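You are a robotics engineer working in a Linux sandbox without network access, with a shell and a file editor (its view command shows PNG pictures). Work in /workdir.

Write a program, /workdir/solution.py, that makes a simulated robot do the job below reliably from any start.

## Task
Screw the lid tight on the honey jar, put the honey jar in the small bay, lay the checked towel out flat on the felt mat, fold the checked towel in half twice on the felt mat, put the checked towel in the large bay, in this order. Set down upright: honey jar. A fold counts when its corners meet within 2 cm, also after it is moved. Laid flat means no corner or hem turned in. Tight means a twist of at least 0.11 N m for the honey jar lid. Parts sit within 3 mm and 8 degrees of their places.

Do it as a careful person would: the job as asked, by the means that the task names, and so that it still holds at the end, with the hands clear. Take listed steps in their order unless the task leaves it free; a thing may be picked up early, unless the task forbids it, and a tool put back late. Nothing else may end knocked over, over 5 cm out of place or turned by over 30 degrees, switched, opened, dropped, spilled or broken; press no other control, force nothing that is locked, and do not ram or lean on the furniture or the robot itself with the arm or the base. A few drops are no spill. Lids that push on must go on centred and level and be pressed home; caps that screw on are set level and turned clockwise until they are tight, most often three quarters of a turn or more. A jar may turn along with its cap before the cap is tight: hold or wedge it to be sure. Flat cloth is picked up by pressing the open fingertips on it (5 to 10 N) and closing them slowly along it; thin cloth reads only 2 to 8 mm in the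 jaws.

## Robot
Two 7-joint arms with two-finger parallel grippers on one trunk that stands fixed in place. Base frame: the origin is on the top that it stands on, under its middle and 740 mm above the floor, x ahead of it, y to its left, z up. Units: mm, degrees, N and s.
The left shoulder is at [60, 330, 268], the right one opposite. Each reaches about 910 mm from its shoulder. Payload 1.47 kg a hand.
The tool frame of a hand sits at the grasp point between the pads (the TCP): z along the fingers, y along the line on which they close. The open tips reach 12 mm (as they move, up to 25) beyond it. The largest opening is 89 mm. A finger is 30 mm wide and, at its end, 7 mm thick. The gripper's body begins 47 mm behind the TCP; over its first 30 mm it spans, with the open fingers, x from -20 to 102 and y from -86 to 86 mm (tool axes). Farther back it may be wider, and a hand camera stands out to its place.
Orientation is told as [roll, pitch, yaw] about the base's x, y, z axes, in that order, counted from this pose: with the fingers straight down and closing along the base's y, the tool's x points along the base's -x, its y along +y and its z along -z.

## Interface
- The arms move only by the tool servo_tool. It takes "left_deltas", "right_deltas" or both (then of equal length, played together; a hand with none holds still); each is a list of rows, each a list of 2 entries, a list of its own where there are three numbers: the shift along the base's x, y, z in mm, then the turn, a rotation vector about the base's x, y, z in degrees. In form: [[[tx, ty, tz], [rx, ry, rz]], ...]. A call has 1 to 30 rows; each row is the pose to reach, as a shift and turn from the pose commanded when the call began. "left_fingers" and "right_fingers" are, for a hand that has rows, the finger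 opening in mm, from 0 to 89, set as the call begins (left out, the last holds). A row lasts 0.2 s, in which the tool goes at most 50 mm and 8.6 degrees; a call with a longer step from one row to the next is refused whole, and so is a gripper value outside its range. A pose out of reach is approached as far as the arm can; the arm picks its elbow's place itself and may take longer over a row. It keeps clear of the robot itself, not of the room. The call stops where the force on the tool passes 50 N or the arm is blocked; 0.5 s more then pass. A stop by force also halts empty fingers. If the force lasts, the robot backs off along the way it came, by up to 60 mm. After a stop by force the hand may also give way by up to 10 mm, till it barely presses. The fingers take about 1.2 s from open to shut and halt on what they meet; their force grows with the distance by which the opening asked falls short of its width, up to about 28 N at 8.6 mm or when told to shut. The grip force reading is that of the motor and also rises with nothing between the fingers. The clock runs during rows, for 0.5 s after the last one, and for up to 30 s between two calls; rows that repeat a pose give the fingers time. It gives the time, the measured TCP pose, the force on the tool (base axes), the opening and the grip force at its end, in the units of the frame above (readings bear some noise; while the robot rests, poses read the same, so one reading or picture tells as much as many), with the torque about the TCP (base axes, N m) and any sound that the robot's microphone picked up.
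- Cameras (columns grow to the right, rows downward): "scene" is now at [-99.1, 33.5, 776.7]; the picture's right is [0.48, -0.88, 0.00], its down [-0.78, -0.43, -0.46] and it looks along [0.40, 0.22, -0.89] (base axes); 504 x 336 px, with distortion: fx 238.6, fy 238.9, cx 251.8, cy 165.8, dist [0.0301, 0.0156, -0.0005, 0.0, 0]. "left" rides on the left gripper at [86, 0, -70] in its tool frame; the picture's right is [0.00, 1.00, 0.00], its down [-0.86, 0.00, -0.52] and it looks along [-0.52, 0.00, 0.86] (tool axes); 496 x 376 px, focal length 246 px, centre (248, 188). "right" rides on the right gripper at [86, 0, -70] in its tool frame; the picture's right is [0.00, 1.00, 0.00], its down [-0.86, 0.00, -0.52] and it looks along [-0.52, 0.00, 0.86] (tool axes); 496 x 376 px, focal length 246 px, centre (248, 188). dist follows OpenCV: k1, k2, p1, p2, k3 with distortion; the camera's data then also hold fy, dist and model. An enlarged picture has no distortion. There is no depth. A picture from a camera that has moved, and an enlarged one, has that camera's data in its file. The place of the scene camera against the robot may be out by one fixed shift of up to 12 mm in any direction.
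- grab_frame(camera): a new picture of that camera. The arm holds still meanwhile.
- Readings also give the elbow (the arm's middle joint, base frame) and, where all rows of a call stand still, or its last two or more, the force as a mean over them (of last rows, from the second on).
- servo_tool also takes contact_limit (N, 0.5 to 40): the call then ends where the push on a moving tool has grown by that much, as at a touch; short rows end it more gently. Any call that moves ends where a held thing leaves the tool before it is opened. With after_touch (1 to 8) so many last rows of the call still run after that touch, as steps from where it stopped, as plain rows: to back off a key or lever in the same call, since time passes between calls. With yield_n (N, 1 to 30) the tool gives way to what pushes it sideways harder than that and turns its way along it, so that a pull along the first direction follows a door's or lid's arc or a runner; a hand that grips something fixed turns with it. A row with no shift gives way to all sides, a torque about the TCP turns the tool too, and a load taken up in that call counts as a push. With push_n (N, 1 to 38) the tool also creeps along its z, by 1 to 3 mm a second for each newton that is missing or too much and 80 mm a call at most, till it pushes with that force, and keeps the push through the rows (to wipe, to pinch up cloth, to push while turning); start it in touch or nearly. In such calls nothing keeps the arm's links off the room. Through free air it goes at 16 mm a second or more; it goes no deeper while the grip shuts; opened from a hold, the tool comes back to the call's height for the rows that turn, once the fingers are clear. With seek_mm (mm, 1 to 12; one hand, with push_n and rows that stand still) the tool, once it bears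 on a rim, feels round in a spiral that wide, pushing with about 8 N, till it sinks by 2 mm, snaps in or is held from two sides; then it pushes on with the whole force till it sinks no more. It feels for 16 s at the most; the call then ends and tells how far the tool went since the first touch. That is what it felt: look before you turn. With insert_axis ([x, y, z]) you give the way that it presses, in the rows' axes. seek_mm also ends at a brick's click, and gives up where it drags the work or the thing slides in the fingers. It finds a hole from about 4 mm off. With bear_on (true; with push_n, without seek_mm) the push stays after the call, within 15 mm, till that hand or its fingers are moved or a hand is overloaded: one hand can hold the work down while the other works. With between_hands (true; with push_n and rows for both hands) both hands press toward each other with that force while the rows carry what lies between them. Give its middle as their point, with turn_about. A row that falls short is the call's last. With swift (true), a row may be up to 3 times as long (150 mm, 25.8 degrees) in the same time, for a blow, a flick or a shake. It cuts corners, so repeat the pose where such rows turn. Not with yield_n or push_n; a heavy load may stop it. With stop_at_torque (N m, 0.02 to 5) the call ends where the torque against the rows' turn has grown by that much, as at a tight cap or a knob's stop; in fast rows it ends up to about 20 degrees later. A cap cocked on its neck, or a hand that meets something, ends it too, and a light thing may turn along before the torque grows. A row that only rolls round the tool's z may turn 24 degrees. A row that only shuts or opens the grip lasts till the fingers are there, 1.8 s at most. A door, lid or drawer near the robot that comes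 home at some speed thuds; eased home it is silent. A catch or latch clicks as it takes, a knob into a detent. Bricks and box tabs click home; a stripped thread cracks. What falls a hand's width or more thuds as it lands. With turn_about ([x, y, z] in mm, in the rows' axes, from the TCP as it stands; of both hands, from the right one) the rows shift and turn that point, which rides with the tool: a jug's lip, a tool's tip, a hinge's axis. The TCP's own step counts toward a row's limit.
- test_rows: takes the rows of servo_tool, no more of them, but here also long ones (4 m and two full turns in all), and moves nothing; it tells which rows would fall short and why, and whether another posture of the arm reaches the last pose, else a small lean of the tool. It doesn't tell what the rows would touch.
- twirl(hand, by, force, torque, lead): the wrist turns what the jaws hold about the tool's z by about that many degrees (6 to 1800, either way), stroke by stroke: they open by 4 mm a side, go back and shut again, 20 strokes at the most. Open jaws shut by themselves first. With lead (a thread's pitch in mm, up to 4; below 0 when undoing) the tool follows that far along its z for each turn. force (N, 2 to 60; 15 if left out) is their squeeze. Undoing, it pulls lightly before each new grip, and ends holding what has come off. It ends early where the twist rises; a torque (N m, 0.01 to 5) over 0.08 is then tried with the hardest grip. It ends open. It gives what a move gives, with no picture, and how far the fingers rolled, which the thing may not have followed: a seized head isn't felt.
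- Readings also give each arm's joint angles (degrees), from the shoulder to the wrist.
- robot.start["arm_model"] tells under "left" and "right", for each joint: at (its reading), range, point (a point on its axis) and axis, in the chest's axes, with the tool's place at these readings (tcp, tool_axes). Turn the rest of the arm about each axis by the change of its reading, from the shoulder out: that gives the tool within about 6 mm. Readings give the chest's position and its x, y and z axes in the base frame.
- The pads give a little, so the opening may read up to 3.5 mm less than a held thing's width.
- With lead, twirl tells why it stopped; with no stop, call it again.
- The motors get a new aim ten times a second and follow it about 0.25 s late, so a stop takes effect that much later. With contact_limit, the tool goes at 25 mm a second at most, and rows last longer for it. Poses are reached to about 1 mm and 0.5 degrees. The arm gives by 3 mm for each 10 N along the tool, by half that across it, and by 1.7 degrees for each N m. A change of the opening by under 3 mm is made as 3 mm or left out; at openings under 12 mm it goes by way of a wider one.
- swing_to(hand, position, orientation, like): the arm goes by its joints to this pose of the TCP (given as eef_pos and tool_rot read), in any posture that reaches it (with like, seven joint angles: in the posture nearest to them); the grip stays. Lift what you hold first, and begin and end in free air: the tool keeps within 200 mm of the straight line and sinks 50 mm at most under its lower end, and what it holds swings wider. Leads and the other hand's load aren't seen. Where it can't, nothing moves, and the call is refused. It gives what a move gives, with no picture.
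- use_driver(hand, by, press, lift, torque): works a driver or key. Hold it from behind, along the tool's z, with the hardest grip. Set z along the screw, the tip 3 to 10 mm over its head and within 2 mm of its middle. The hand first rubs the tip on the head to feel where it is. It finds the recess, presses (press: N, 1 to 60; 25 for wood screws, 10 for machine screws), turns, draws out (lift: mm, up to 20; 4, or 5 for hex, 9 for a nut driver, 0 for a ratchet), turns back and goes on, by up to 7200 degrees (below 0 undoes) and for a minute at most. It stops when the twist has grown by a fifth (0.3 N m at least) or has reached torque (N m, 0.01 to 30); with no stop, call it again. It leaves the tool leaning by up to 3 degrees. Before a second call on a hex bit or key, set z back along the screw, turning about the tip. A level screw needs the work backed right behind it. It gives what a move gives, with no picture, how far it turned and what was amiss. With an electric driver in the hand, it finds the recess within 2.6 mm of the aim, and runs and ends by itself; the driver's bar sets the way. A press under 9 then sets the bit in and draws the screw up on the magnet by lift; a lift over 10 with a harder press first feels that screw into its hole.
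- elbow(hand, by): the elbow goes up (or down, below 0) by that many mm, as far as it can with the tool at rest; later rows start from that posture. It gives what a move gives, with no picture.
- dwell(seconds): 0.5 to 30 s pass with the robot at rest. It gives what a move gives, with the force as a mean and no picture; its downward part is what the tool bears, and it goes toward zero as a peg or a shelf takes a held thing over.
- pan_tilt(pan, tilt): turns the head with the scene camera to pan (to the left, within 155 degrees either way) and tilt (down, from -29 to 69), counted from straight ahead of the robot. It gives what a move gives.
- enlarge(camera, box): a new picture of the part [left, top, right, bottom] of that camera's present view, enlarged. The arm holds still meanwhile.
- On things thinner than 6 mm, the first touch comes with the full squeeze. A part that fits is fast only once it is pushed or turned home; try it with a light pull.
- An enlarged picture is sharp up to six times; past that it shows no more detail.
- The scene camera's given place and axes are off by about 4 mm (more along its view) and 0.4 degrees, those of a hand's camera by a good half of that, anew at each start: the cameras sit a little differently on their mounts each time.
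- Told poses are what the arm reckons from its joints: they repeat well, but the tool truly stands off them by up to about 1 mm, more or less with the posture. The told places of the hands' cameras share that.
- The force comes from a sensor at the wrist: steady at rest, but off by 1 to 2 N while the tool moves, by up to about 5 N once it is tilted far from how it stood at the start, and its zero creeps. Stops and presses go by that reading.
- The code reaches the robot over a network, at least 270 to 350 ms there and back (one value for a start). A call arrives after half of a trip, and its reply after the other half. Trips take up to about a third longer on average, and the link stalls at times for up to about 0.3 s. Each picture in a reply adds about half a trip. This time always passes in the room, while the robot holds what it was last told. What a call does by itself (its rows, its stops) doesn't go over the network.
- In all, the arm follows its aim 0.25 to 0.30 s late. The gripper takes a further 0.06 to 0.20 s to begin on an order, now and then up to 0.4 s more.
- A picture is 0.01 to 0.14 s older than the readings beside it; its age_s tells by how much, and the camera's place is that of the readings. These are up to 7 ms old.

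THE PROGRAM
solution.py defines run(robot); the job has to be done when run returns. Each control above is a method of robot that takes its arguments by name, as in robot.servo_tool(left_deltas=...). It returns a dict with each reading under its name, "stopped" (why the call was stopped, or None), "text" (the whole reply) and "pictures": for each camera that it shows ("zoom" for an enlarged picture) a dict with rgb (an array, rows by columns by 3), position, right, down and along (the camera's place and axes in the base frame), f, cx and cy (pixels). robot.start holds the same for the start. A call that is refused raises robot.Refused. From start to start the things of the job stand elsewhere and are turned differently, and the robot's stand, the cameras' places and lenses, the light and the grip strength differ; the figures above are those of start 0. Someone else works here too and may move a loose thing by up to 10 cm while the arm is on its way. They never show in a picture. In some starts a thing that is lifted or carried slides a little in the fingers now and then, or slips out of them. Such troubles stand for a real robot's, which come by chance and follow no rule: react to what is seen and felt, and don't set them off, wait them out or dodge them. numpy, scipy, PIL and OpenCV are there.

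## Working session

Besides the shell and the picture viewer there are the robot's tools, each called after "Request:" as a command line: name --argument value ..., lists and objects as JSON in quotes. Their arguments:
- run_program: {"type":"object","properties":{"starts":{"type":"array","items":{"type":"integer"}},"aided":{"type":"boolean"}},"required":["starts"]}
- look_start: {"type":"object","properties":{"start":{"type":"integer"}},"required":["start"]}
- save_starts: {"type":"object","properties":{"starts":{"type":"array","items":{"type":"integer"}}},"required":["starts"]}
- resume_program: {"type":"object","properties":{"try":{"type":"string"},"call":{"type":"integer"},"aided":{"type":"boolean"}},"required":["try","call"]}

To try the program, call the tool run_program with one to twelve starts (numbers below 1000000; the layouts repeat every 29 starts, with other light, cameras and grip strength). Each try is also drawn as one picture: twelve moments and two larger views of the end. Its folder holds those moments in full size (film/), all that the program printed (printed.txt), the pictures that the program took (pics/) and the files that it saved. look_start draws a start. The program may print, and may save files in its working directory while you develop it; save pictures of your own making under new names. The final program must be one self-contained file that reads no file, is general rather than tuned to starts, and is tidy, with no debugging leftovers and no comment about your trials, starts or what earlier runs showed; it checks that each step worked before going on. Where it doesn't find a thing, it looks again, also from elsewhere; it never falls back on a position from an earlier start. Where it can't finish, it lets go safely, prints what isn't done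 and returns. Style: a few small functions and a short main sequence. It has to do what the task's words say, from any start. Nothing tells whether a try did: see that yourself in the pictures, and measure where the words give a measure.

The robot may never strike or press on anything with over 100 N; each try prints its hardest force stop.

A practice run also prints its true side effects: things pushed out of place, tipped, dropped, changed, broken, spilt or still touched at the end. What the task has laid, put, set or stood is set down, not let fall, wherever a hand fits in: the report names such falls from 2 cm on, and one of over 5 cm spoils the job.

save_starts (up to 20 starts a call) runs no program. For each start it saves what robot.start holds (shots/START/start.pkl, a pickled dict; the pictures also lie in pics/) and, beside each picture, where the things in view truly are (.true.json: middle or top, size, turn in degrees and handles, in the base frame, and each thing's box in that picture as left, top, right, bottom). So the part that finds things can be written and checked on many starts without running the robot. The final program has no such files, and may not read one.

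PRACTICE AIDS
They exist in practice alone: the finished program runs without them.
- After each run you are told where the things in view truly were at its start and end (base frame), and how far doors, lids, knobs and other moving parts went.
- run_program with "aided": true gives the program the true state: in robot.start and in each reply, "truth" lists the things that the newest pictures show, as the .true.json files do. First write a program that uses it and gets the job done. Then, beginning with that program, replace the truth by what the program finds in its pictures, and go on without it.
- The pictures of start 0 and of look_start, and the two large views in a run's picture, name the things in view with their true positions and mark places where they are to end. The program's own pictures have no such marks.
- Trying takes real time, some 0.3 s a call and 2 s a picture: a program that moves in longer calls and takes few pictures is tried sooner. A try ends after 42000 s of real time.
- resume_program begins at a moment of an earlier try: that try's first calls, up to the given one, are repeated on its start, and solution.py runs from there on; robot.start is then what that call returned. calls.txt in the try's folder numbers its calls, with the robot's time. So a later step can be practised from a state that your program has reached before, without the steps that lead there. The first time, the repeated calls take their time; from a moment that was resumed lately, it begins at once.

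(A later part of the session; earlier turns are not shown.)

View /workdir/tmp/m.png

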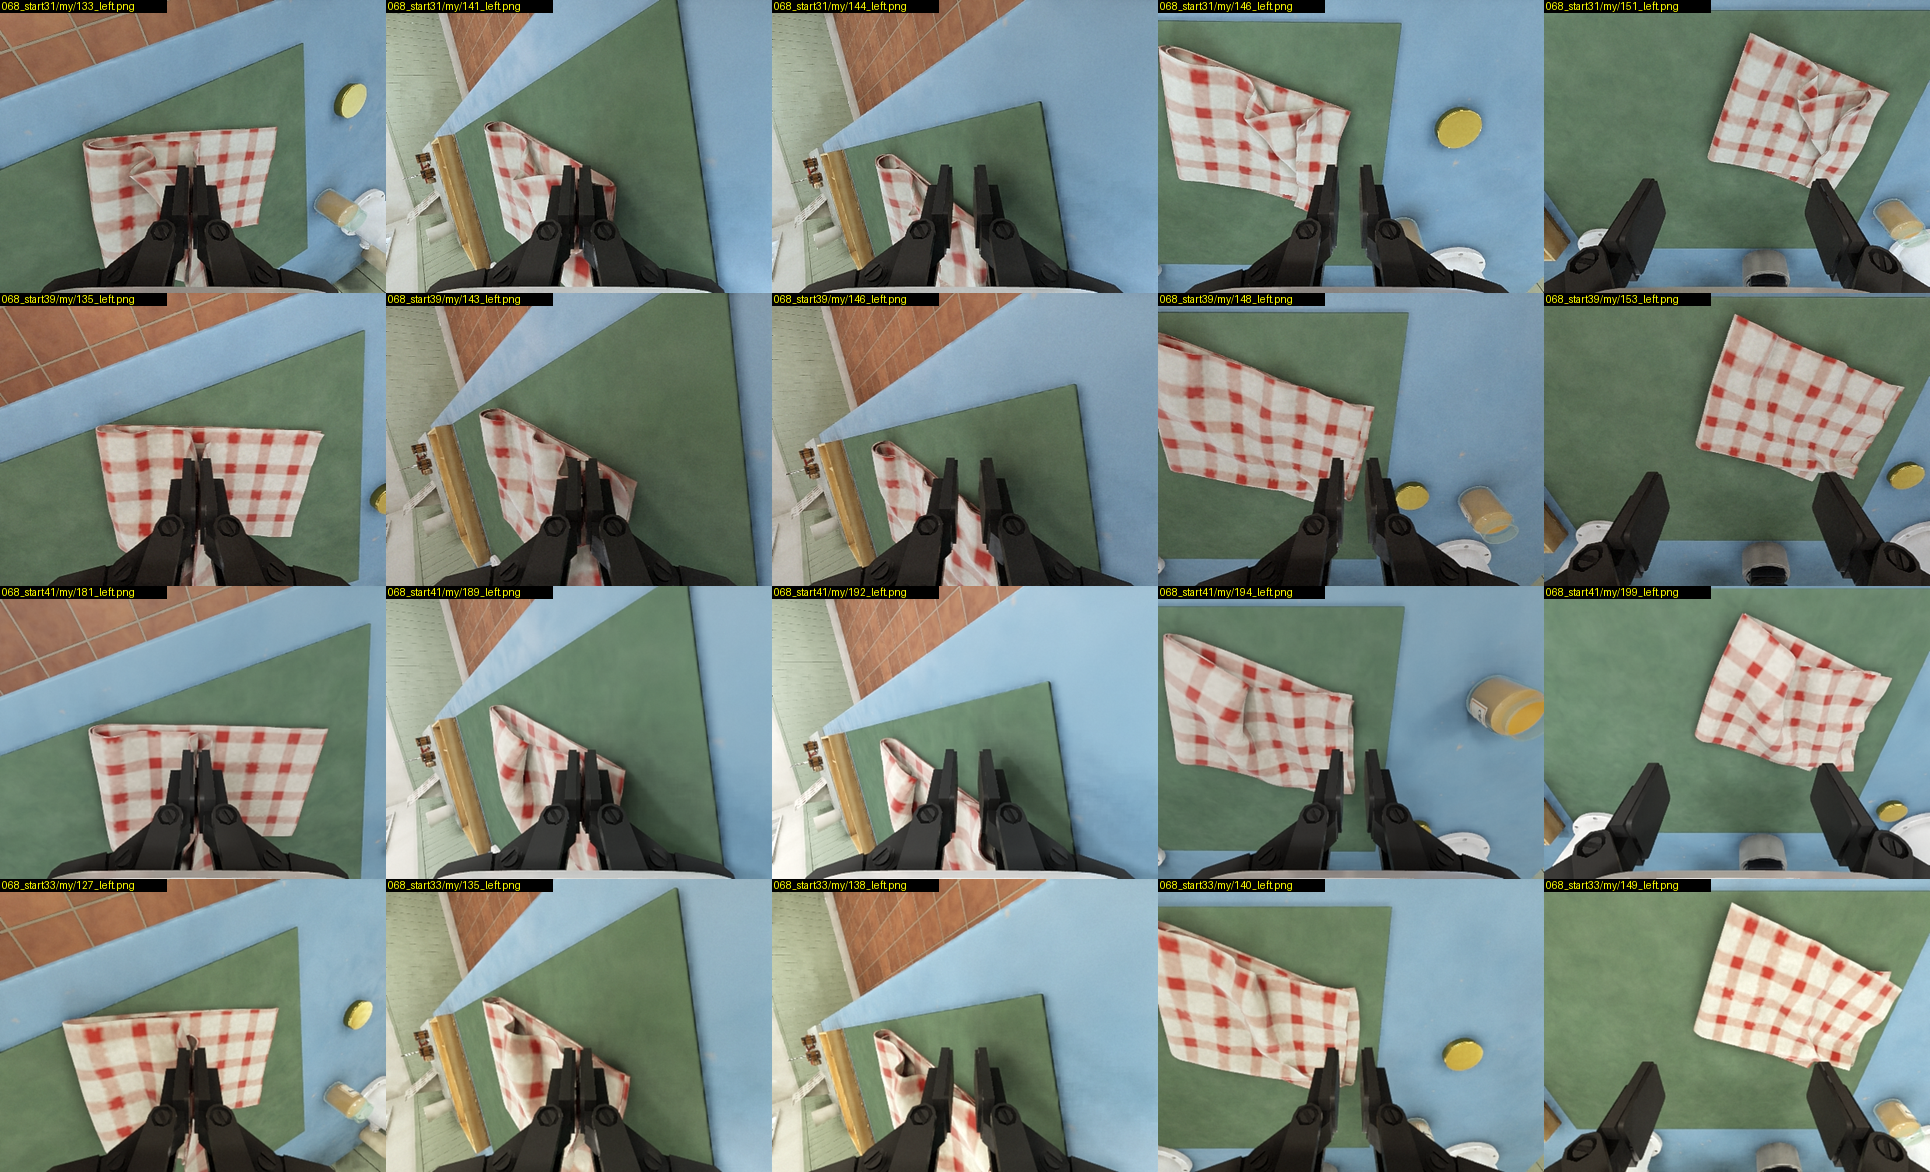

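```bash
cd /workdir; wc -l src/*.py; cat src/g_fold.py src/h_main.py
```

```text
  237 src/a_motion.py
  270 src/b_vision.py
   62 src/c_moves.py
  198 src/d_jar.py
  159 src/e_cloth.py
  182 src/f_towel.py
  213 src/g_fold.py
   49 src/h_main.py
 1370 total
# ---------------------------------------------------------------- folding and stowing the towel

PACKET_SIZE = np.divide(TOWEL_SIZE, 2)
STRIP_DEPTH, SKEW, JUT, CORNER_DEPTH, CREASE_REACH = 147, 21, 24, 17, 812
OUTWARD, ALONG = direction(-SKEW), direction(90 - SKEW)
CLAMP_OPENING, CLAMP_ASIDE = 70, 15


def see_side(rig, hand, table, near, outward, height, yaw, level=MAT_TOP):
    """The middle of the towel's side that faces outward, the way it truly faces, and the outline."""
    outline = find_towel(look(rig, hand, near, height, yaw), table, near, 1.3 * height + 40, level)
    if outline is None:
        raise Trouble("the towel was not where it had been")
    ends = [outline[np.argmax(outline @ (0.6 * outward + way * across(outward)))] for way in (1, -1)]
    middle, outward = sum(ends) / 2, across(unit(ends[1] - ends[0]))
    close = outline[(np.abs((outline - middle) @ across(outward)) < 25) & ((outline - middle) @ outward > -45)]
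    if not len(close):
        raise Trouble("the towel's side is not straight")
    print("side", ends)
    return middle + outward * np.median((close - middle) @ outward), outward, outline


def check_packet(outline, place):
    if outline is None:
        raise Trouble(f"the folded towel is not seen {place}")
    box = Box(outline)
    print("packet", place, box.centre, box.size, area(outline) / box.size.prod())
    if not box.measures(np.add(PACKET_SIZE, 11), VARIANT.get("slack", 19)):
        raise Trouble(f"the towel is not folded evenly {place}")
    return box


def draw_strip(rig, table, crease, span):
    """Draw the hanging halves in over the table's edge, askew, until the left end of their crease lies at this place."""
    ways = lambda *stages: {hand: [[*(xy - (hand == "right") * span * ALONG), z] for xy, z in stages] for hand in HANDS}
    beyond = crease + OUTWARD * (table.brink + 20 + span * ALONG[0] - crease[0]) / OUTWARD[0]
    carry(rig, ways((beyond, 180), (beyond, 50)), heading(ALONG) - heading(tips(rig, "left") - tips(rig, "right")))
    carry(rig, ways((crease + 70 * OUTWARD, 30), (crease, MAT_TOP + 5)), step=25)


def fold_lengthwise(rig, table, corners):
    """Lift the towel by the middles of its short sides, so that the halves hang together, and lay it down again.

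    Its left corners then jut over the table's edge. Tell where the ends of the crease lie.
    """
    near = [table.brink, corners[1, 1][1]]
    table.brink = find_brink(look(rig, "left", np.subtract(near, [100, 0]), CLEAR_HEIGHT, 180), near)
    print("brink", table.brink)
    for hand in HANDS:
        middle, yaw = (corners[1, SIDE[hand]] + corners[-1, SIDE[hand]]) / 2, 180 + 90 * SIDE[hand]
        middle, outward, _ = see_side(rig, hand, table, middle, SIDE[hand] * LEFTWARD, 160, yaw)
        if not pinch(rig, hand, pinching(hand, middle - PAD_INSET * outward, across(outward), yaw)):
            raise Trouble("the towel's side could not be pinched")
    x, y, _ = between_tips(rig)
    span = hang_between(rig, [x, y, 180], span_of(rig) + 8) - 3
    x = table.brink + VARIANT.get("jut", JUT) - STRIP_DEPTH * OUTWARD[0] - PAD_INSET * ALONG[0]
    furthest = SHOULDER["right"][1] + np.sqrt(CREASE_REACH**2 - (x - SHOULDER["right"][0]) ** 2)
    draw_strip(rig, table, np.array([x, min(table.mat.centre[1] + 235, furthest)]), span)
    ends = {hand: tips(rig, hand)[:2] for hand in HANDS}
    release(rig, HANDS, 24)
    return ends


def strip_corner(ends, hand):
    """Where the strip's two corners at that hand's end are due."""
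    return ends[hand] + STRIP_DEPTH * OUTWARD + SIDE[hand] * PAD_INSET * ALONG


def see_right_corner(picture, table, due):
    outline = find_towel(dict(picture, fingers=[]), table, due - 40 * (OUTWARD - ALONG), 130, MAT_TOP + 2)
    seen = None if outline is None else corner_near(outline, due, OUTWARD, -ALONG)
    print("corner", due, seen)
    return due if seen is None else seen


def edgewise(point, tilt, turn):
    """The pose of the left hand that points to the right, camera outward, with the inner corner of its fingers here."""
    pose = np.array([0, 0, 0, *(tilt * direction(180 - turn)), 180 - turn])
    return pose + np.append(point - tool_axes(pose) @ [-FINGER_HALF_WIDTH, 0, FINGER_REACH], [0, 0, 0])


def clamp_corners(rig, table, corner):
    """Take the jutting corners flat between the left pads."""
    beside = lambda out, back, z: edgewise([table.brink + out, corner[1] - VARIANT.get("deep", CORNER_DEPTH) + back, z], 75, 12)
    rig.go("left", placed(rig.pose("left"), z=CLEAR_HEIGHT), reach("left", [table.brink - 30, corner[1] + 15, 170], 180), fingers=60)
    rig.go("left", beside(45, 15, 90), beside(40, 15, 0))
    rig.go("left", beside(3, 0, 0), contact_limit=3, may_stop=True)
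    rig.grip(["left"], 0)
    pose = rig.pose("left")
    rig.pinched["left"] = np.array([(np.append(corner, 0) - pose[:3]) @ tool_axes(pose)[:, 0], 0, FINGER_REACH])
    print("corners", corner, rig.width("left"), rig.pinched["left"])


def take_pleat(rig, end):
    """Pinch the crease with the right hand where the left one held it."""
    lean = np.clip((radius("right", end) - 700) / 4.5, 12, 30)
    low = leaning(end - 8 * ALONG + VARIANT.get("onto", 4) * OUTWARD, -ALONG, lean, 180 + heading(ALONG))
    low[3:5] -= 3 * ALONG
    rig.go("right", rig.pose("right") + [0, 0, 40, 0, 0, 0], placed(low, z=low[2] + 75), turn=8.5)
    if not any(pinch(rig, "right", low, opening) for opening in (VARIANT.get("wide", 48), 62)):
        raise Trouble("the towel's crease could not be pinched")
    print("pleat", rig.width("right"), rig.read("right", "force"))


def fold_across(rig, table, ends):
    """Carry the strip's left end over to its right end."""
    clamp_corners(rig, table, strip_corner(ends, "left"))
    take_pleat(rig, ends["left"])
    check_pinches(rig)
    poses, starts = {hand: rig.pose(hand) for hand in HANDS}, {hand: tips(rig, hand)[:2] for hand in HANDS}
    mirrored = {hand: np.array([1, -1]) * ([OUTWARD, ALONG] @ (starts[hand] - strip_corner(ends, "left"))) for hand in HANDS}

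    def pose_at(hand, corner, share, z, turn):
        spare = VARIANT.get("spare", 6) + (hand == "left") * (VARIANT.get("flip", 118) - turn) / 4.5
        goal = corner + (mirrored[hand] * [0.98, 1] + [0, spare]) @ [OUTWARD, ALONG]
        turn = turn if hand == "left" else min(2 * share, 1) * (12 - np.linalg.norm(poses[hand][3:5]))
        turned = swivel(poses[hand], poses[hand][:3], poses[hand][:3], [*(turn * OUTWARD), 0])
        return tips_at(turned, starts[hand] + share * (goal - starts[hand]), z, rig.pinched[hand])

    def carry_end(corner, *stages):
        rig.move({hand: [pose_at(hand, corner, *stage) for stage in stages] for hand in HANDS}, step=22, turn=6)
        check_pinches(rig)

    corner = strip_corner(ends, "right")
    turn, low = VARIANT.get("mid", 55), VARIANT.get("low", 0)
    carry_end(corner, (0.04, 45, 5), (0.25, 115, 35), (0.5, 145 - low, turn), (0.7, 95 - low, turn))
    corner = see_right_corner(rig.picture("left"), table, corner)
    carry_end(corner, (0.87, 40 - low / 2, turn), (1, 16, turn))
    slip_off(rig, "right")
    rig.go("right", np.array([300, -330, 170, 0, 0, 230]))
    park(rig, "right")
    rig.go("left", pose_at("left", corner, 1, 19, VARIANT.get("flip", 118)), step=10, turn=4)
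    rig.picture("left")
    slip_off(rig, "left", VARIANT.get("gap", 15), np.append(45 * OUTWARD, 0), VARIANT.get("pace", 10))
    rig.picture("left")
    rig.go("left", rig.pose("left") + [0, 0, 50, 0, 0, 0], reach("left", [*corner, CLEAR_HEIGHT], 180))
    rig.picture("left")
    if VARIANT.get("wipe"):
        start, end = (holding("left", [*(corner - 20 * OUTWARD + inset * ALONG), VARIANT["wipe"]], 90 + heading(ALONG)) for inset in (85, 5))
        rig.go("left", placed(start, z=start[2] + 60), start, fingers=0, step=30)
        rig.go("left", end, step=10)
        rise(rig, ["left"], 45)
    return check_packet(see_towel(rig, table), "on the mat")


def pinch_from_near(rig, low, opening=PINCH_OPENING):
    """Pinch with the right hand, which comes in from the robot's side, past the left one."""
    if np.linalg.norm(low[:3] - rig.pose("right")[:3]) > 100:
        travel(rig, "right", low + [-60, -120, 120, 0, 0, 0])
        rig.go("right", low + [-25, 0, 75, 0, 0, 0], fingers=opening)
    return pinch(rig, "right", low, opening)


def scooping(xy, outward, z):
    """The slanted pose, open toward the cloth, in which the lower finger ends at this place and height."""
    pose = np.array([0, 0, 0, *(52 * across(outward)), 90 + heading(outward)])
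    axes = tool_axes(pose)
    finger = [0, np.sign(axes[:2, 1] @ outward) * (CLAMP_OPENING / 2 + 7), FINGER_REACH - 7]
    return pose + np.append([*xy, z] - axes @ finger, [0, 0, 0])


def pinch_crease_end(rig, corner, outward):
    """Pinch the packet's corner where all its layers join."""
    inward = across(outward) * -1
    for opening in VARIANT.get("openings", (32, 44, 56)):
        low = leaning(corner + 9 * inward - (opening / 2 - 8) * outward, -inward, 22, 360 + heading(inward))
        if pinch_from_near(rig, low, opening):
            return
    raise Trouble("the folded towel's corner could not be pinched")


def clamp_packet(rig, table, packet):
    """Take all four layers flat between the left pads, while the right hand raises the crease by one end."""
    crease, outward, outline = see_side(rig, "left", table, packet.centre + 90 * ALONG, ALONG, 170, 180, 9)
    spot = crease - CLAMP_ASIDE * across(outward)
    rig.go("left", scooping(spot + 70 * outward, outward, 90), fingers=CLAMP_OPENING)
    pinch_crease_end(rig, tip_of(outline, 0.8 * outward + across(outward))[0], outward)
    pinched = rig.pose("right")
    rig.go("right", pinched + [*(-VARIANT.get("raise", 46) / 4 * outward), VARIANT.get("raise", 46), 0, 0, 0], step=20)
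    check_pinches(rig)
    rig.go("left", scooping(spot + 30 * outward, outward, MAT_TOP + 10))
    rig.picture("left")
    rig.go("left", *(scooping(spot - inset * outward, outward, MAT_TOP + 3) for inset in (-15, VARIANT.get("depth", 32))), step=12)
    rig.go("right", placed(pinched, z=pinched[2] + 5), step=15)
    slip_off(rig, "right")
    rig.go("right", rig.pose("right") + [-30, -150, 50, 0, 0, 0])
    park(rig, "right")
    rig.grip(["left"], 0)
    rig.picture("left")
    rig.pinched["left"] = TIP_MIDDLE
    print("clamp", rig.width("left"))
    start = tips(rig, "left")[:2]
    carry(rig, {"left": [[*(start - inset * outward), z] for inset, z in ((10, 90), (60, 190), (80, 290))]}, step=30)


def see_bay(rig, tray):
    return find_in_bay(look(rig, "left", tray.at(LARGE_BAY + 80, 0), 240, 180), tray)


def lay_in_bay(rig, tray):
    """Lay the hanging towel in the large bay, drawing it over the near wall, which keeps its layers together."""
    wall, turn = -TRAY_SIZE[0] / 2, VARIANT.get("turn", 90)
    path = [[*tray.at(wall + ahead, CLAMP_ASIDE * turn / 90), z]
            for ahead, z in ((-30, 275), (-30, 220), (10, 208), (70, 168), (170, 72), (224, 20))]
    yaw = 180 + turn + heading(tray.axes[0])
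    rig.swing("left", holding("left", path[0], yaw, TIP_MIDDLE))
    rig.call("dwell", seconds=1.5)
    rig.picture("left")
    rig.go("left", *(holding("left", point, yaw, TIP_MIDDLE) for point in path[1:]), step=20)
    check_pinches(rig)
    rig.picture("left")
    slip_off(rig, "left")
    check_packet(see_bay(rig, tray), "in the large bay")
# ---------------------------------------------------------------- the job

def put_jar_back(rig, hand):
    withdraw(rig, hand)
    start, here = rig.taken[hand], rig.pose(hand)
    rig.go(hand, placed(here, z=165), placed(start, [400, (here[1] + start[1]) / 2], 165), placed(start, z=165))
    set_down(rig, hand, "jar", start)


def put_towel_back(rig):
    """Leave the towel to one hand, which lowers it on the mat."""
    for hand in sorted(rig.pinched, key=rig.width):
        if len(rig.pinched) == 2 or rig.width(hand) < 0.7:
            release(rig, [hand])
            park(rig, hand)
    for hand in list(rig.pinched):
        park(rig, OTHER[hand])
        carry(rig, {hand: [[*tips(rig, hand)[:2], 330], [LANE, 200 * SIDE[hand], 450], [LANE, 60, 250], [LANE, 60 - 100 * SIDE[hand], 40]]})
        release(rig, [hand])


def let_go(rig):
    """Put down whatever the hands hold, and raise them."""
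    with suppress(Trouble):
        for hand in [hand for hand in rig.taken if holds_jar(rig, hand)]:
            put_jar_back(rig, hand)
        put_towel_back(rig)
    rig.pinched.clear()
    for hand in HANDS:
        with suppress(Trouble):
            open_up(rig, hand)


def keep_trying(rig, tries, step, *args):
    """Do a step; after trouble let go and begin it anew."""
    for left in reversed(range(tries)):
        try:
            return step(rig, *args)
        except Trouble as trouble:
            print(f"{step.__name__}: {trouble}")
            let_go(rig)
            if not left:
                raise


def fold_and_stow(rig, table):
    ends = fold_lengthwise(rig, table, spread(rig, table))
    clamp_packet(rig, table, fold_across(rig, table, ends))
    lay_in_bay(rig, table.tray)
```

```bash
cd /workdir; cat src/a_motion.py src/e_cloth.py; cat dev.py; cat tmp/batch.py; cat tmp/batch.json
```

```text
"""Close the honey jar, stow it, then spread, fold and stow the checked towel."""
from contextlib import suppress

import cv2
import numpy as np
from scipy.spatial.transform import Rotation

HANDS = ("left", "right")
OTHER = {"left": "right", "right": "left"}
SIDE = {"left": 1, "right": -1}
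SHOULDER = {hand: np.array([60.0, 330.0 * SIDE[hand], 268.0]) for hand in HANDS}
UPPER_ARM, FOREARM, WRIST_OFFSET, HAND_LENGTH = 297.6, 351.0, 76.0, 247.0
FINGER_REACH, FINGER_HALF_WIDTH = 24.5, 15.0
FINGERS_DOWN = np.diag([-1.0, 1.0, -1.0])
AHEAD, LEFTWARD = np.eye(2)
OPEN = 89
PEDESTALS = [(SHOULDER[hand][:2], 67, 0, 340) for hand in HANDS] + [(np.array([15.0, 0.0]), 85, 0, 340)]
FINGER_IN_VIEW = np.array([[0, 376], [0, 325], [55, 305], [118, 216], [158, 216], [170, 275], [145, 376]])
FINGER_END_IN_VIEW = np.array([[102, 270], [126, 233], [139.5, 233], [145.5, 236], [155, 275]])

LID_WIDTH, LID_HEIGHT, LID_ON_JAR, JAR_HEIGHT = 49.0, 12.0, 65.5, 62.0
TOWEL_SIZE = (325.0, 452.0)
LAYER, RIM = 1.5, 2.5
MAT_SIZE, MAT_TOP = (410.0, 550.0), 3.0
TRAY_SIZE, TRAY_HEIGHT, TRAY_FLOOR = (400.0, 244.0), 40.0, 6.0
TRAY_DIVIDER, SMALL_BAY, LARGE_BAY = 107.0, 152.0, -45.0


class Trouble(Exception):
    """A step did not work."""


# ---------------------------------------------------------------- poses
# A pose is [x, y, z, tilt about x, tilt about y, yaw]: the hand points down,
# turns by the yaw, and is then tilted by that rotation vector.

def unit(v):
    return np.asarray(v, float) / max(np.linalg.norm(v), 1e-9)


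def heading(v):
    return np.degrees(np.arctan2(v[1], v[0]))


def direction(angle):
    return np.array([np.cos(np.radians(angle)), np.sin(np.radians(angle))])


def bearing(hand, point):
    return heading(np.asarray(point[:2]) - SHOULDER[hand][:2])


def radius(hand, point):
    return np.linalg.norm(np.asarray(point[:2]) - SHOULDER[hand][:2])


def rotation(pose):
    tilt = Rotation.from_rotvec([pose[3], pose[4], 0], degrees=True)
    return tilt * Rotation.from_euler("z", pose[5], degrees=True)


def tool_axes(pose):
    return rotation(pose).as_matrix() @ FINGERS_DOWN


def as_pose(point, turn, about):
    """The pose for this rotation, with the yaw counted nearest to `about`."""
    up = turn.apply([0, 0, 1])
    tilt = Rotation.from_rotvec(unit(np.cross([0, 0, 1], up)) * np.arccos(np.clip(up[2], -1, 1)))
    yaw = heading((tilt.inv() * turn).apply([1, 0, 0]))
    return np.array([*point, *tilt.as_rotvec(degrees=True)[:2], about + (yaw - about + 180) % 360 - 180])


def swivel(pose, pivot, target, turn=(0, 0, 0)):
    """The pose turned about the pivot by a rotation vector, and shifted so that the pivot comes to the target."""
    spin = Rotation.from_rotvec(turn, degrees=True)
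    return as_pose(target + spin.apply(pose[:3] - pivot), spin * rotation(pose), pose[5] + turn[2])


def placed(pose, xy=None, z=None):
    """The pose moved to another place or height, turned as before."""
    pose = np.array(pose, float)
    if xy is not None:
        pose[:2] = xy[:2]
    if z is not None:
        pose[2] = z
    return pose


def across(v):
    return np.array([-v[1], v[0]])


def yaw_along(line, about):
    """The yaw nearest to `about` at which the fingers close across the line."""
    return about + (heading(line) - about + 90) % 180 - 90


def reach(hand, point, yaw, axis=None, lean=0):
    """A pose at the point, tilted about the axis no further from `lean` than the arm needs.

    The wrist must be neither too near the shoulder nor too far from it, and the
    elbow must stay ahead of the wall behind the robot.
    """
    out = np.append(direction(bearing(hand, point)), 0)
    axis = np.array([out[1], -out[0], 0]) if axis is None else np.append(axis[:2], 0)
    angles = np.arange(-60.0, 61.0)
    along = Rotation.from_rotvec(np.outer(angles, axis), degrees=True).apply([0, 0, -1])
    offset = out - (along @ out)[:, None] * along
    offset /= np.linalg.norm(offset, axis=1, keepdims=True)
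    wrist = np.asarray(point) - HAND_LENGTH * along - WRIST_OFFSET * offset - SHOULDER[hand]
    span, level = np.linalg.norm(wrist, axis=1), np.hypot(wrist[:, 0], wrist[:, 1])
    bend = np.arccos(np.clip((UPPER_ARM**2 + span**2 - FOREARM**2) / (2 * UPPER_ARM * span), -1, 1))
    rise = np.arctan2(wrist[:, 2], level) + bend
    elbow_x = SHOULDER[hand][0] + UPPER_ARM * np.cos(rise) * wrist[:, 0] / np.maximum(level, 1)
    strain = np.maximum(0, 165 - span) + np.maximum(0, span - 620) + np.maximum(0, -55 - elbow_x)
    strain += np.maximum(0, 100 - wrist @ out)
    angle = angles[np.argmin(strain + 0.05 * np.abs(angles - lean))]
    return np.array([*point, *(angle * axis[:2]), yaw], float)


def touching_point(pose):
    """Where on the finger ends, in the tool's axes, a hand in this pose bears on the table."""
    slant = np.clip(tool_axes(pose)[2, 0] / 0.3, -1, 1)
    return np.array([-0.6 * FINGER_HALF_WIDTH * slant, 0, FINGER_REACH])


def tip_offset(pose, point=None):
    """From the TCP to that point of the finger ends, taken at their lowest height."""
    axes = tool_axes(pose)
    offset = axes @ (touching_point(pose) if point is None else point)
    offset[2] = FINGER_REACH * axes[2, 2] - FINGER_HALF_WIDTH * abs(axes[2, 0])
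    return offset


def tips_at(pose, xy, z, point=None):
    """The pose shifted so that the finger ends come to this place and height."""
    return np.append(np.append(xy, z) - tip_offset(pose, point), pose[3:])


def leaning(xy, toward, lean, yaw, z=MAT_TOP + LAYER):
    """The pose with the wrist leaning that way, in which the lower corners of the finger ends come to this place."""
    pose = np.array([0, 0, 0, *(lean * across(toward)), yaw], float)
    return tips_at(pose, xy, z, [-FINGER_HALF_WIDTH * np.sign(tool_axes(pose)[2, 0]), 0, FINGER_REACH])


# ---------------------------------------------------------------- the robot

class Rig:
    """The robot with its latest readings, moved by absolute poses."""

    def __init__(self, robot):
        self.robot = robot
        self.state = dict(robot.start)
        self.taken = {}  # hand: the pose in which it took the jar or the lid
        self.pinched = {}  # hand: the point of its finger ends that holds the towel
        self.camera_shifts = {hand: [] for hand in HANDS}

    def call(self, name, **args):
        try:
            reply = getattr(self.robot, name)(**args)
        except self.robot.Refused as refusal:
            raise Trouble(f"{name} was refused: {refusal}")
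        self.state.update(reply)
        return reply

    def read(self, hand, name):
        return np.array(self.state[f"{hand}_{name}"], float)

    def width(self, hand):
        return self.state[f"{hand}_gripper_width"]

    def pose(self, hand):
        point = self.read(hand, "eef_pos")
        wound = bearing(hand, point) + 180 + SIDE[hand] * self.read(hand, "joint angles")[6]
        return as_pose(point, Rotation.from_euler("xyz", self.read(hand, "tool_rot"), degrees=True), wound)

    def move(self, ways, fingers=None, step=45, turn=8, rest=0, may_stop=False, **options):
        """Take each hand through its list of poses, in step with the other."""
        rows = {hand: [self.pose(hand)] for hand in ways}
        for goals in zip(*ways.values()):
            gaps = [goal - rows[hand][-1] for hand, goal in zip(ways, goals)]
            count = max(max(np.linalg.norm(g[:3]) / step, np.linalg.norm(g[3:]) / turn) for g in gaps)
            for hand, goal in zip(ways, goals):
                rows[hand] += list(np.linspace(rows[hand][-1], goal, int(count) + 2)[1:])
        for hand in ways:
            rows[hand] += rows[hand][-1:] * rest
        for first in range(0, len(next(iter(rows.values()))) - 1, 30):
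            args = {f"{hand}_fingers": width for hand, width in (fingers or {}).items()}
            for hand in ways:
                base, *poses = rows[hand][first:first + 31]
                args[f"{hand}_deltas"] = [self.row(base, pose) for pose in poses]
            stopped = self.call("servo_tool", **args, **options)["stopped"]
            if stopped and not may_stop:
                raise Trouble(stopped)
            if stopped:
                return stopped
        return None

    @staticmethod
    def row(base, pose):
        turn = (rotation(pose) * rotation(base).inv()).as_rotvec(degrees=True)
        return [(pose[:3] - base[:3]).tolist(), turn.tolist()]

    def go(self, hand, *poses, fingers=None, **options):
        return self.move({hand: poses}, None if fingers is None else {hand: fingers}, **options)

    def grip(self, hands, width, rows=1, **options):
        """Set the opening with the hands at rest."""
        for hand in hands:
            options[f"{hand}_deltas"] = [[[0, 0, 0], [0, 0, 0]]] * rows
            options[f"{hand}_fingers"] = width
        self.call("servo_tool", **options)

    def swing(self, hand, pose, like=None):
        """Go to the pose by the joints, ending with the elbow up unless told otherwise."""
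        angle = bearing(hand, pose)
        like = like or [-SIDE[hand] * angle, 0, 0, 130, 0, 60, SIDE[hand] * (pose[5] - angle - 180)]
        reply = self.call("swing_to", hand=hand, position=pose[:3].tolist(), like=[float(a) for a in like],
                          orientation=rotation(pose).as_euler("xyz", degrees=True).tolist())
        if reply["stopped"]:
            raise Trouble(reply["stopped"])

    def picture(self, hand):
        """What the hand's camera sees, with the camera's place set right by the sight of the fingers."""
        picture = self.call("grab_frame", camera=hand)["pictures"][hand]
        shifts = self.camera_shifts[hand]
        if self.width(hand) > OPEN - 1.5 and len(shifts) < 5:
            shifts.append(camera_shift(picture))
        error = np.median(shifts or [[0, 0, 0]], axis=0) @ np.array([picture[axis] for axis in ("right", "down", "along")])
        fingers = [FINGER_IN_VIEW, FINGER_IN_VIEW * [-1, 1] + [picture["rgb"].shape[1], 0]]
        return dict(picture, position=picture["position"] + error, fingers=fingers)

    def overview(self):
        """The table between the arms, as the head sees it."""
        self.call("pan_tilt", pan=0, tilt=60)
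        return dict(self.call("enlarge", camera="scene", box=[156, 102, 348, 230])["pictures"]["zoom"], fingers=[])
# ---------------------------------------------------------------- handling cloth

PINCH_OPENING, PINCH_FORCE, PAD_INSET = 44, 7, 12
TIP_MIDDLE = np.array([0, 0, FINGER_REACH])
LANE = 320
VARIANT = {}


def see_towel(rig, table):
    """The outline of the whole towel, seen from high above the mat."""
    park(rig, "right")
    shifts = [(140, -40, 410, 180), (150, -200, 430, 170), (60, 60, 410, 200)]
    finder = lambda picture: find_towel(picture, table, table.mat.at(0, -100), 550)
    return search(rig, "left", "towel", finder, np.add(shifts, [*table.mat.centre, 0, 0]))


def see_tip(rig, hand, table, near, toward):
    """Hover by the towel's furthest point that way until it is seen close to the hand; give the outline there."""
    for _ in range(5):
        spot = near + direction(bearing(hand, near)) * max(30, 290 - radius(hand, near))
        spot = np.maximum(spot * [1, SIDE[hand]], [230, -220]) * [1, SIDE[hand]]
        outline = find_towel(look(rig, hand, spot, 220), table, near, 190)
        tip = near - 110 * unit(toward) if outline is None else tip_of(outline, toward)[0]
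        if np.linalg.norm(tip - near) < 75:
            return outline
        near = tip
    raise Trouble("no corner of the towel was found")


def holding(hand, point, yaw, pinched=None, axis=None):
    """A pose with the finger ends at the point, turned to the yaw as far as the wrist allows."""
    yaw = np.clip(yaw, bearing(hand, point) + 15, bearing(hand, point) + 345)
    return tips_at(reach(hand, np.add(point, [0, 0, FINGER_REACH]), yaw, axis), point[:2], point[2], pinched)


def pinching(hand, xy, closing, about=None):
    """The pose in which both finger ends lie on cloth at this place and close that way."""
    yaw = yaw_along(across(closing), bearing(hand, xy) + 180 if about is None else about)
    return holding(hand, [*xy, MAT_TOP + LAYER], yaw, axis=closing)


def tips(rig, hand):
    pose = rig.pose(hand)
    return pose[:3] + tip_offset(pose, rig.pinched[hand])


def between_tips(rig):
    return (tips(rig, "left") + tips(rig, "right")) / 2


def span_of(rig):
    return np.linalg.norm(tips(rig, "left") - tips(rig, "right"))


def press(rig, hand, low, opening, force):
    """Come down from above with this opening and bear on the cloth."""
    if np.linalg.norm(low[:2] - rig.pose(hand)[:2]) > 200:
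        travel(rig, hand, placed(low, z=CLEAR_HEIGHT))
    rig.go(hand, placed(low, z=low[2] + 75), fingers=opening)
    rig.go(hand, low, step=30)
    rig.grip([hand], opening, rows=3, push_n=force)


def rise(rig, hands, by):
    """Raise the hands, also past the stop that comes when cloth slides out of them."""
    goals = {hand: [rig.pose(hand) + [0, 0, by, 0, 0, 0]] for hand in hands}
    if rig.move(goals, step=25, may_stop=True):
        rig.move(goals, step=25, may_stop=True)


def nip(rig, hand):
    """Close the fingers along the cloth that they bear on; tell whether it then hangs on."""
    rig.grip([hand], 0, rows=2, push_n=PINCH_FORCE)
    rise(rig, [hand], 14)
    rig.pinched[hand] = touching_point(rig.pose(hand))
    if rig.width(hand) < 1.3:
        release(rig, [hand])
    return hand in rig.pinched


def pinch(rig, hand, low, opening=PINCH_OPENING):
    press(rig, hand, low, opening, PINCH_FORCE)
    return nip(rig, hand)


def release(rig, hands, opening=PINCH_OPENING):
    rig.grip(hands, opening, rows=3)
    rise(rig, hands, 45)
    for hand in hands:
        rig.pinched.pop(hand, None)


def slip_off(rig, hand, opening=22, shift=None, step=20):
    """Open a little and slide the fingers off the cloth, back along themselves unless told otherwise."""
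    rig.grip([hand], opening, rows=3)
    pose = rig.pose(hand)
    goal = pose + [*(-75 * tool_axes(pose)[:, 2] if shift is None else shift), 0, 0, 0]
    if rig.go(hand, goal, step=step, may_stop=True):
        rig.go(hand, goal, step=step, may_stop=True)
    del rig.pinched[hand]


def pinch_tip(rig, hand, table, near, toward, ridge):
    """Take hold of the towel's furthest point that way.

    The fingers close along one of its sides, since cloth that is pushed on the bias
    shears instead of buckling; a narrow tip is taken across.
    """
    for attempt in range(4):
        near, sides = tip_of(see_tip(rig, hand, table, near, toward), toward)
        opening = PINCH_OPENING + 6 * attempt
        closing, other = sorted(sides, key=lambda side: abs(side @ ridge))
        spot = near + closing * (opening / 2 + 9) + across(closing) * np.sign(across(closing) @ other) * PAD_INSET
        if closing @ other > 0.55 and attempt % 2 == 0:
            closing, spot = across(unit(closing + other)), near + 30 * unit(closing + other)
        if pinch(rig, hand, pinching(hand, spot, closing), opening):
            return
    raise Trouble("the towel's corner could not be pinched")


def check_pinches(rig):
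    for hand in rig.pinched:
        if rig.width(hand) < 0.7:
            raise Trouble(f"the towel slipped from the {hand} hand")


def carry(rig, ways, turn=0, **options):
    """Take the finger ends of each hand through its points, turning the hands meanwhile."""
    poses = {}
    for hand, points in ways.items():
        corners = np.array([tips(rig, hand), *points], float)
        shares = np.linspace(0, 1, 3 * len(points) + 1)[1:]
        path = np.stack([np.interp(shares, np.linspace(0, 1, len(corners)), column) for column in corners.T], -1)
        yaw = rig.pose(hand)[5]
        poses[hand] = [holding(hand, point, yaw + turn * share, rig.pinched[hand]) for point, share in zip(path, shares)]
    rig.move(poses, **options)
    check_pinches(rig)


def carry_edge(rig, middles, span, **options):
    """Carry the cloth with the hands side by side, the point between them passing through the middles."""
    turn = 90 - heading(tips(rig, "left") - tips(rig, "right"))
    ways = {hand: [np.add(middle, [0, SIDE[hand] * span / 2, 0]) for middle in middles] for hand in HANDS}
    carry(rig, ways, turn, **options)


def hang_between(rig, middle, most):
    """Lift the cloth with both hands and draw them apart until it is taut; tell how far apart they got."""
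    carry_edge(rig, [middle], min(span_of(rig), most) - 12)
    more = np.array([0, (most - span_of(rig)) / 2, 0, 0, 0, 0])
    rig.move({hand: [rig.pose(hand) + SIDE[hand] * more] for hand in HANDS}, contact_limit=2.5, may_stop=True)
    check_pinches(rig)
    print("span", span_of(rig))
    return span_of(rig)


def drop_end(rig, hand):
    carry(rig, {hand: [[*tips(rig, hand)[:2], 25]]})
    release(rig, [hand])
"""development harness: builds the program from src/ and logs every call"""
import sys, glob, time, json, numpy as np, cv2, os
np.set_printoptions(precision=1,suppress=True,linewidth=200)
def build(files=None):
    files=files or sorted(glob.glob('/workdir/src/*.py'))
    return '\n\n'.join(open(f).read().strip('\n')+'\n' for f in files)
def load():
    import types
    src=build();open('built.py','w').write(src)
    m=types.ModuleType('built');exec(compile(src,os.path.abspath('built.py'),'exec'),m.__dict__);return m
class Late(Exception):pass
class Spy:
    def __init__(s,robot,limit=1e9):
        s.limit=limit
        s.r=robot;s.start=robot.start;s.Refused=robot.Refused;s.f=open('log.txt','w');s.n=0;s.t0=time.time();s.truth={};s.last={}
        s.note(robot.start);s.s=dict(robot.start)
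    def note(s,o):
        for t in o.get('truth',[]): s.truth[t['name']]=t
    def log(s,*a): print(*a,file=s.f,flush=True)
    def __getattr__(s,name):
        def f(**k):
            s.n+=1
            if time.time()-s.t0>s.limit:raise Late()
            fr=sys._getframe(1);who=[]
            while fr and len(who)<2:
                if fr.f_code.co_name not in('call','move','go','grip','swing','picture','f','<lambda>'):who.append(fr.f_code.co_name)
                fr=fr.f_back
            try:o=getattr(s.r,name)(**k)
            except s.Refused as e:
                s.log(s.n,name,who,'REFUSED',e,{a:b for a,b in k.items() if 'deltas' not in a});raise
            s.note(o);s.s.update(o)
            hs=[h for h in('left','right') if h+'_deltas' in k or k.get('hand')==h]
            opt=' '.join(f'{a}={b}' for a,b in k.items() if a not in('left_deltas','right_deltas','position','orientation','like','hand'))
            s.log(f"#{s.n} t={s.s.get('time',0):.1f} r={time.time()-s.t0:.0f} {name} {'<'.join(who)} {opt}")
            if name!='test_rows':
              for h in hs:
                g=lambda n:np.array(o[h+'_'+n])
                s.log(f"      {h[0]} {g('eef_pos')} {g('tool_rot').round().astype(int)} F{g('force')} T{o[h+'_ft_torque']} w={o[h+'_gripper_width']}/{o[h+'_grasp_force']} el{g('elbow').round().astype(int)} j7={int(g('joint angles')[6])}")
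            for l in o['text'].split('\n'):
                if not l.startswith(('time','left_','right_','chest','head pan','taken','left joints','right joints','stops so')) and 'f, cx' not in l and 'changed by as much' not in l: s.log('      !',l)
            for n,t in s.truth.items():
                if n=='checked towel': d=f"{np.array(t['own_corners']).astype(int).tolist()} open={t['lies_open']} top={t['top_z']:.0f}"
                else: d=f"{np.array(t.get('centre',t.get('top'))).astype(int).tolist()} yaw={t['yaw']:.0f} tilt={t.get('tilt')}"
                if s.last.get(n)!=d and n!='candle': s.log('      *',n,d)
                s.last[n]=d
            for c,p in o.get('pictures',{}).items():
                os.makedirs('my',exist_ok=True)
                cv2.imwrite(f'my/{s.n:03d}_{c}.png',p['rgb'][...,::-1])
                json.dump({**{a:(b.tolist() if hasattr(b,'tolist') else b) for a,b in p.items() if a!='rgb'},'truth':s.truth,'who':who,'state':{a:b for a,b in s.s.items() if a.startswith(('left_','right_'))}},open(f'my/{s.n:03d}_{c}.json','w'))
            return o
        return f
import sys,os,traceback,time;sys.path.insert(0,'/workdir');sys.path.insert(0,'/workdir/tmp')
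import dev, numpy as np, json
def run(robot):
    cfg=json.load(open('/workdir/tmp/batch.json'))
    M=dev.load();spy=dev.Spy(robot,limit=cfg['minutes']*60);rig=M.Rig(spy)
    M.print=lambda *a:(print(*a) if str(a[0]).startswith(('TROUBLE','DONE')) else None,spy.log('>>>',*a))
    M.VARIANT.update(cfg['variants'].get(os.getcwd().split('start')[-1],{}));M.print('VARIANT',M.VARIANT)
    def attempt(n,step,*a):
        try:return M.keep_trying(rig,n,step,*a)
        except M.Trouble as t:M.print('TROUBLE',t,[f.name for f in traceback.extract_tb(t.__traceback__)][2:])
    try:
        table=M.survey(rig)
        if cfg.get('jar'):
            jar=attempt(3,M.close_jar,table)
            if jar is not None:attempt(2,M.stow_jar,table,jar)
        attempt(cfg.get('tries',1),M.fold_and_stow,table)
        M.print('DONE')
    except dev.Late:M.print('TROUBLE late')
{"minutes": 66, "variants": {"31": {"slack": 60, "spare": 2, "flip": 122, "gap": 14, "pace": 8, "mid": 55, "low": 0, "wipe": 0, "raise": 46, "openings": [36, 46, 56]}, "33": {"slack": 60, "spare": 8, "flip": 122, "gap": 14, "pace": 8, "mid": 55, "low": 0, "wipe": 12, "raise": 58, "openings": [36, 46, 56]}, "38": {"slack": 60, "spare": 2, "flip": 122, "gap": 14, "pace": 8, "mid": 70, "low": 0, "wipe": 16, "raise": 58, "openings": [36, 46, 56]}, "39": {"slack": 60, "spare": 8, "flip": 122, "gap": 14, "pace": 25, "mid": 70, "low": 0, "wipe": 0, "raise": 46, "openings": [36, 46, 56]}, "44": {"slack": 60, "spare": 2, "flip": 122, "gap": 14, "pace": 25, "mid": 55, "low": 16, "wipe": 12, "raise": 46, "openings": [36, 46, 56]}, "45": {"slack": 60, "spare": 8, "flip": 122, "gap": 14, "pace": 25, "mid": 55, "low": 16, "wipe": 16, "raise": 58, "openings": [36, 46, 56]}, "41": {"slack": 60, "spare": 2, "flip": 122, "gap": 14, "pace":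 8, "mid": 70, "low": 16, "wipe": 0, "raise": 58, "openings": [36, 46, 56]}, "29": {"slack": 60, "spare": 8, "flip": 122, "gap": 14, "pace": 8, "mid": 70, "low": 16, "wipe": 12, "raise": 46, "openings": [36, 46, 56]}, "54": {"slack": 60, "spare": 2, "flip": 122, "gap": 14, "pace": 8, "mid": 55, "low": 0, "wipe": 16, "raise": 46, "openings": [36, 46, 56]}, "48": {"slack": 60, "spare": 8, "flip": 122, "gap": 14, "pace": 25, "mid": 55, "low": 0, "wipe": 0, "raise": 58, "openings": [36, 46, 56]}, "49": {"slack": 60, "spare": 2, "flip": 122, "gap": 14, "pace": 25, "mid": 70, "low": 0, "wipe": 12, "raise": 58, "openings": [36, 46, 56]}, "51": {"slack": 60, "spare": 8, "flip": 122, "gap": 14, "pace": 25, "mid": 70, "low": 0, "wipe": 16, "raise": 46, "openings": [36, 46, 56]}}, "tries": 2}
```

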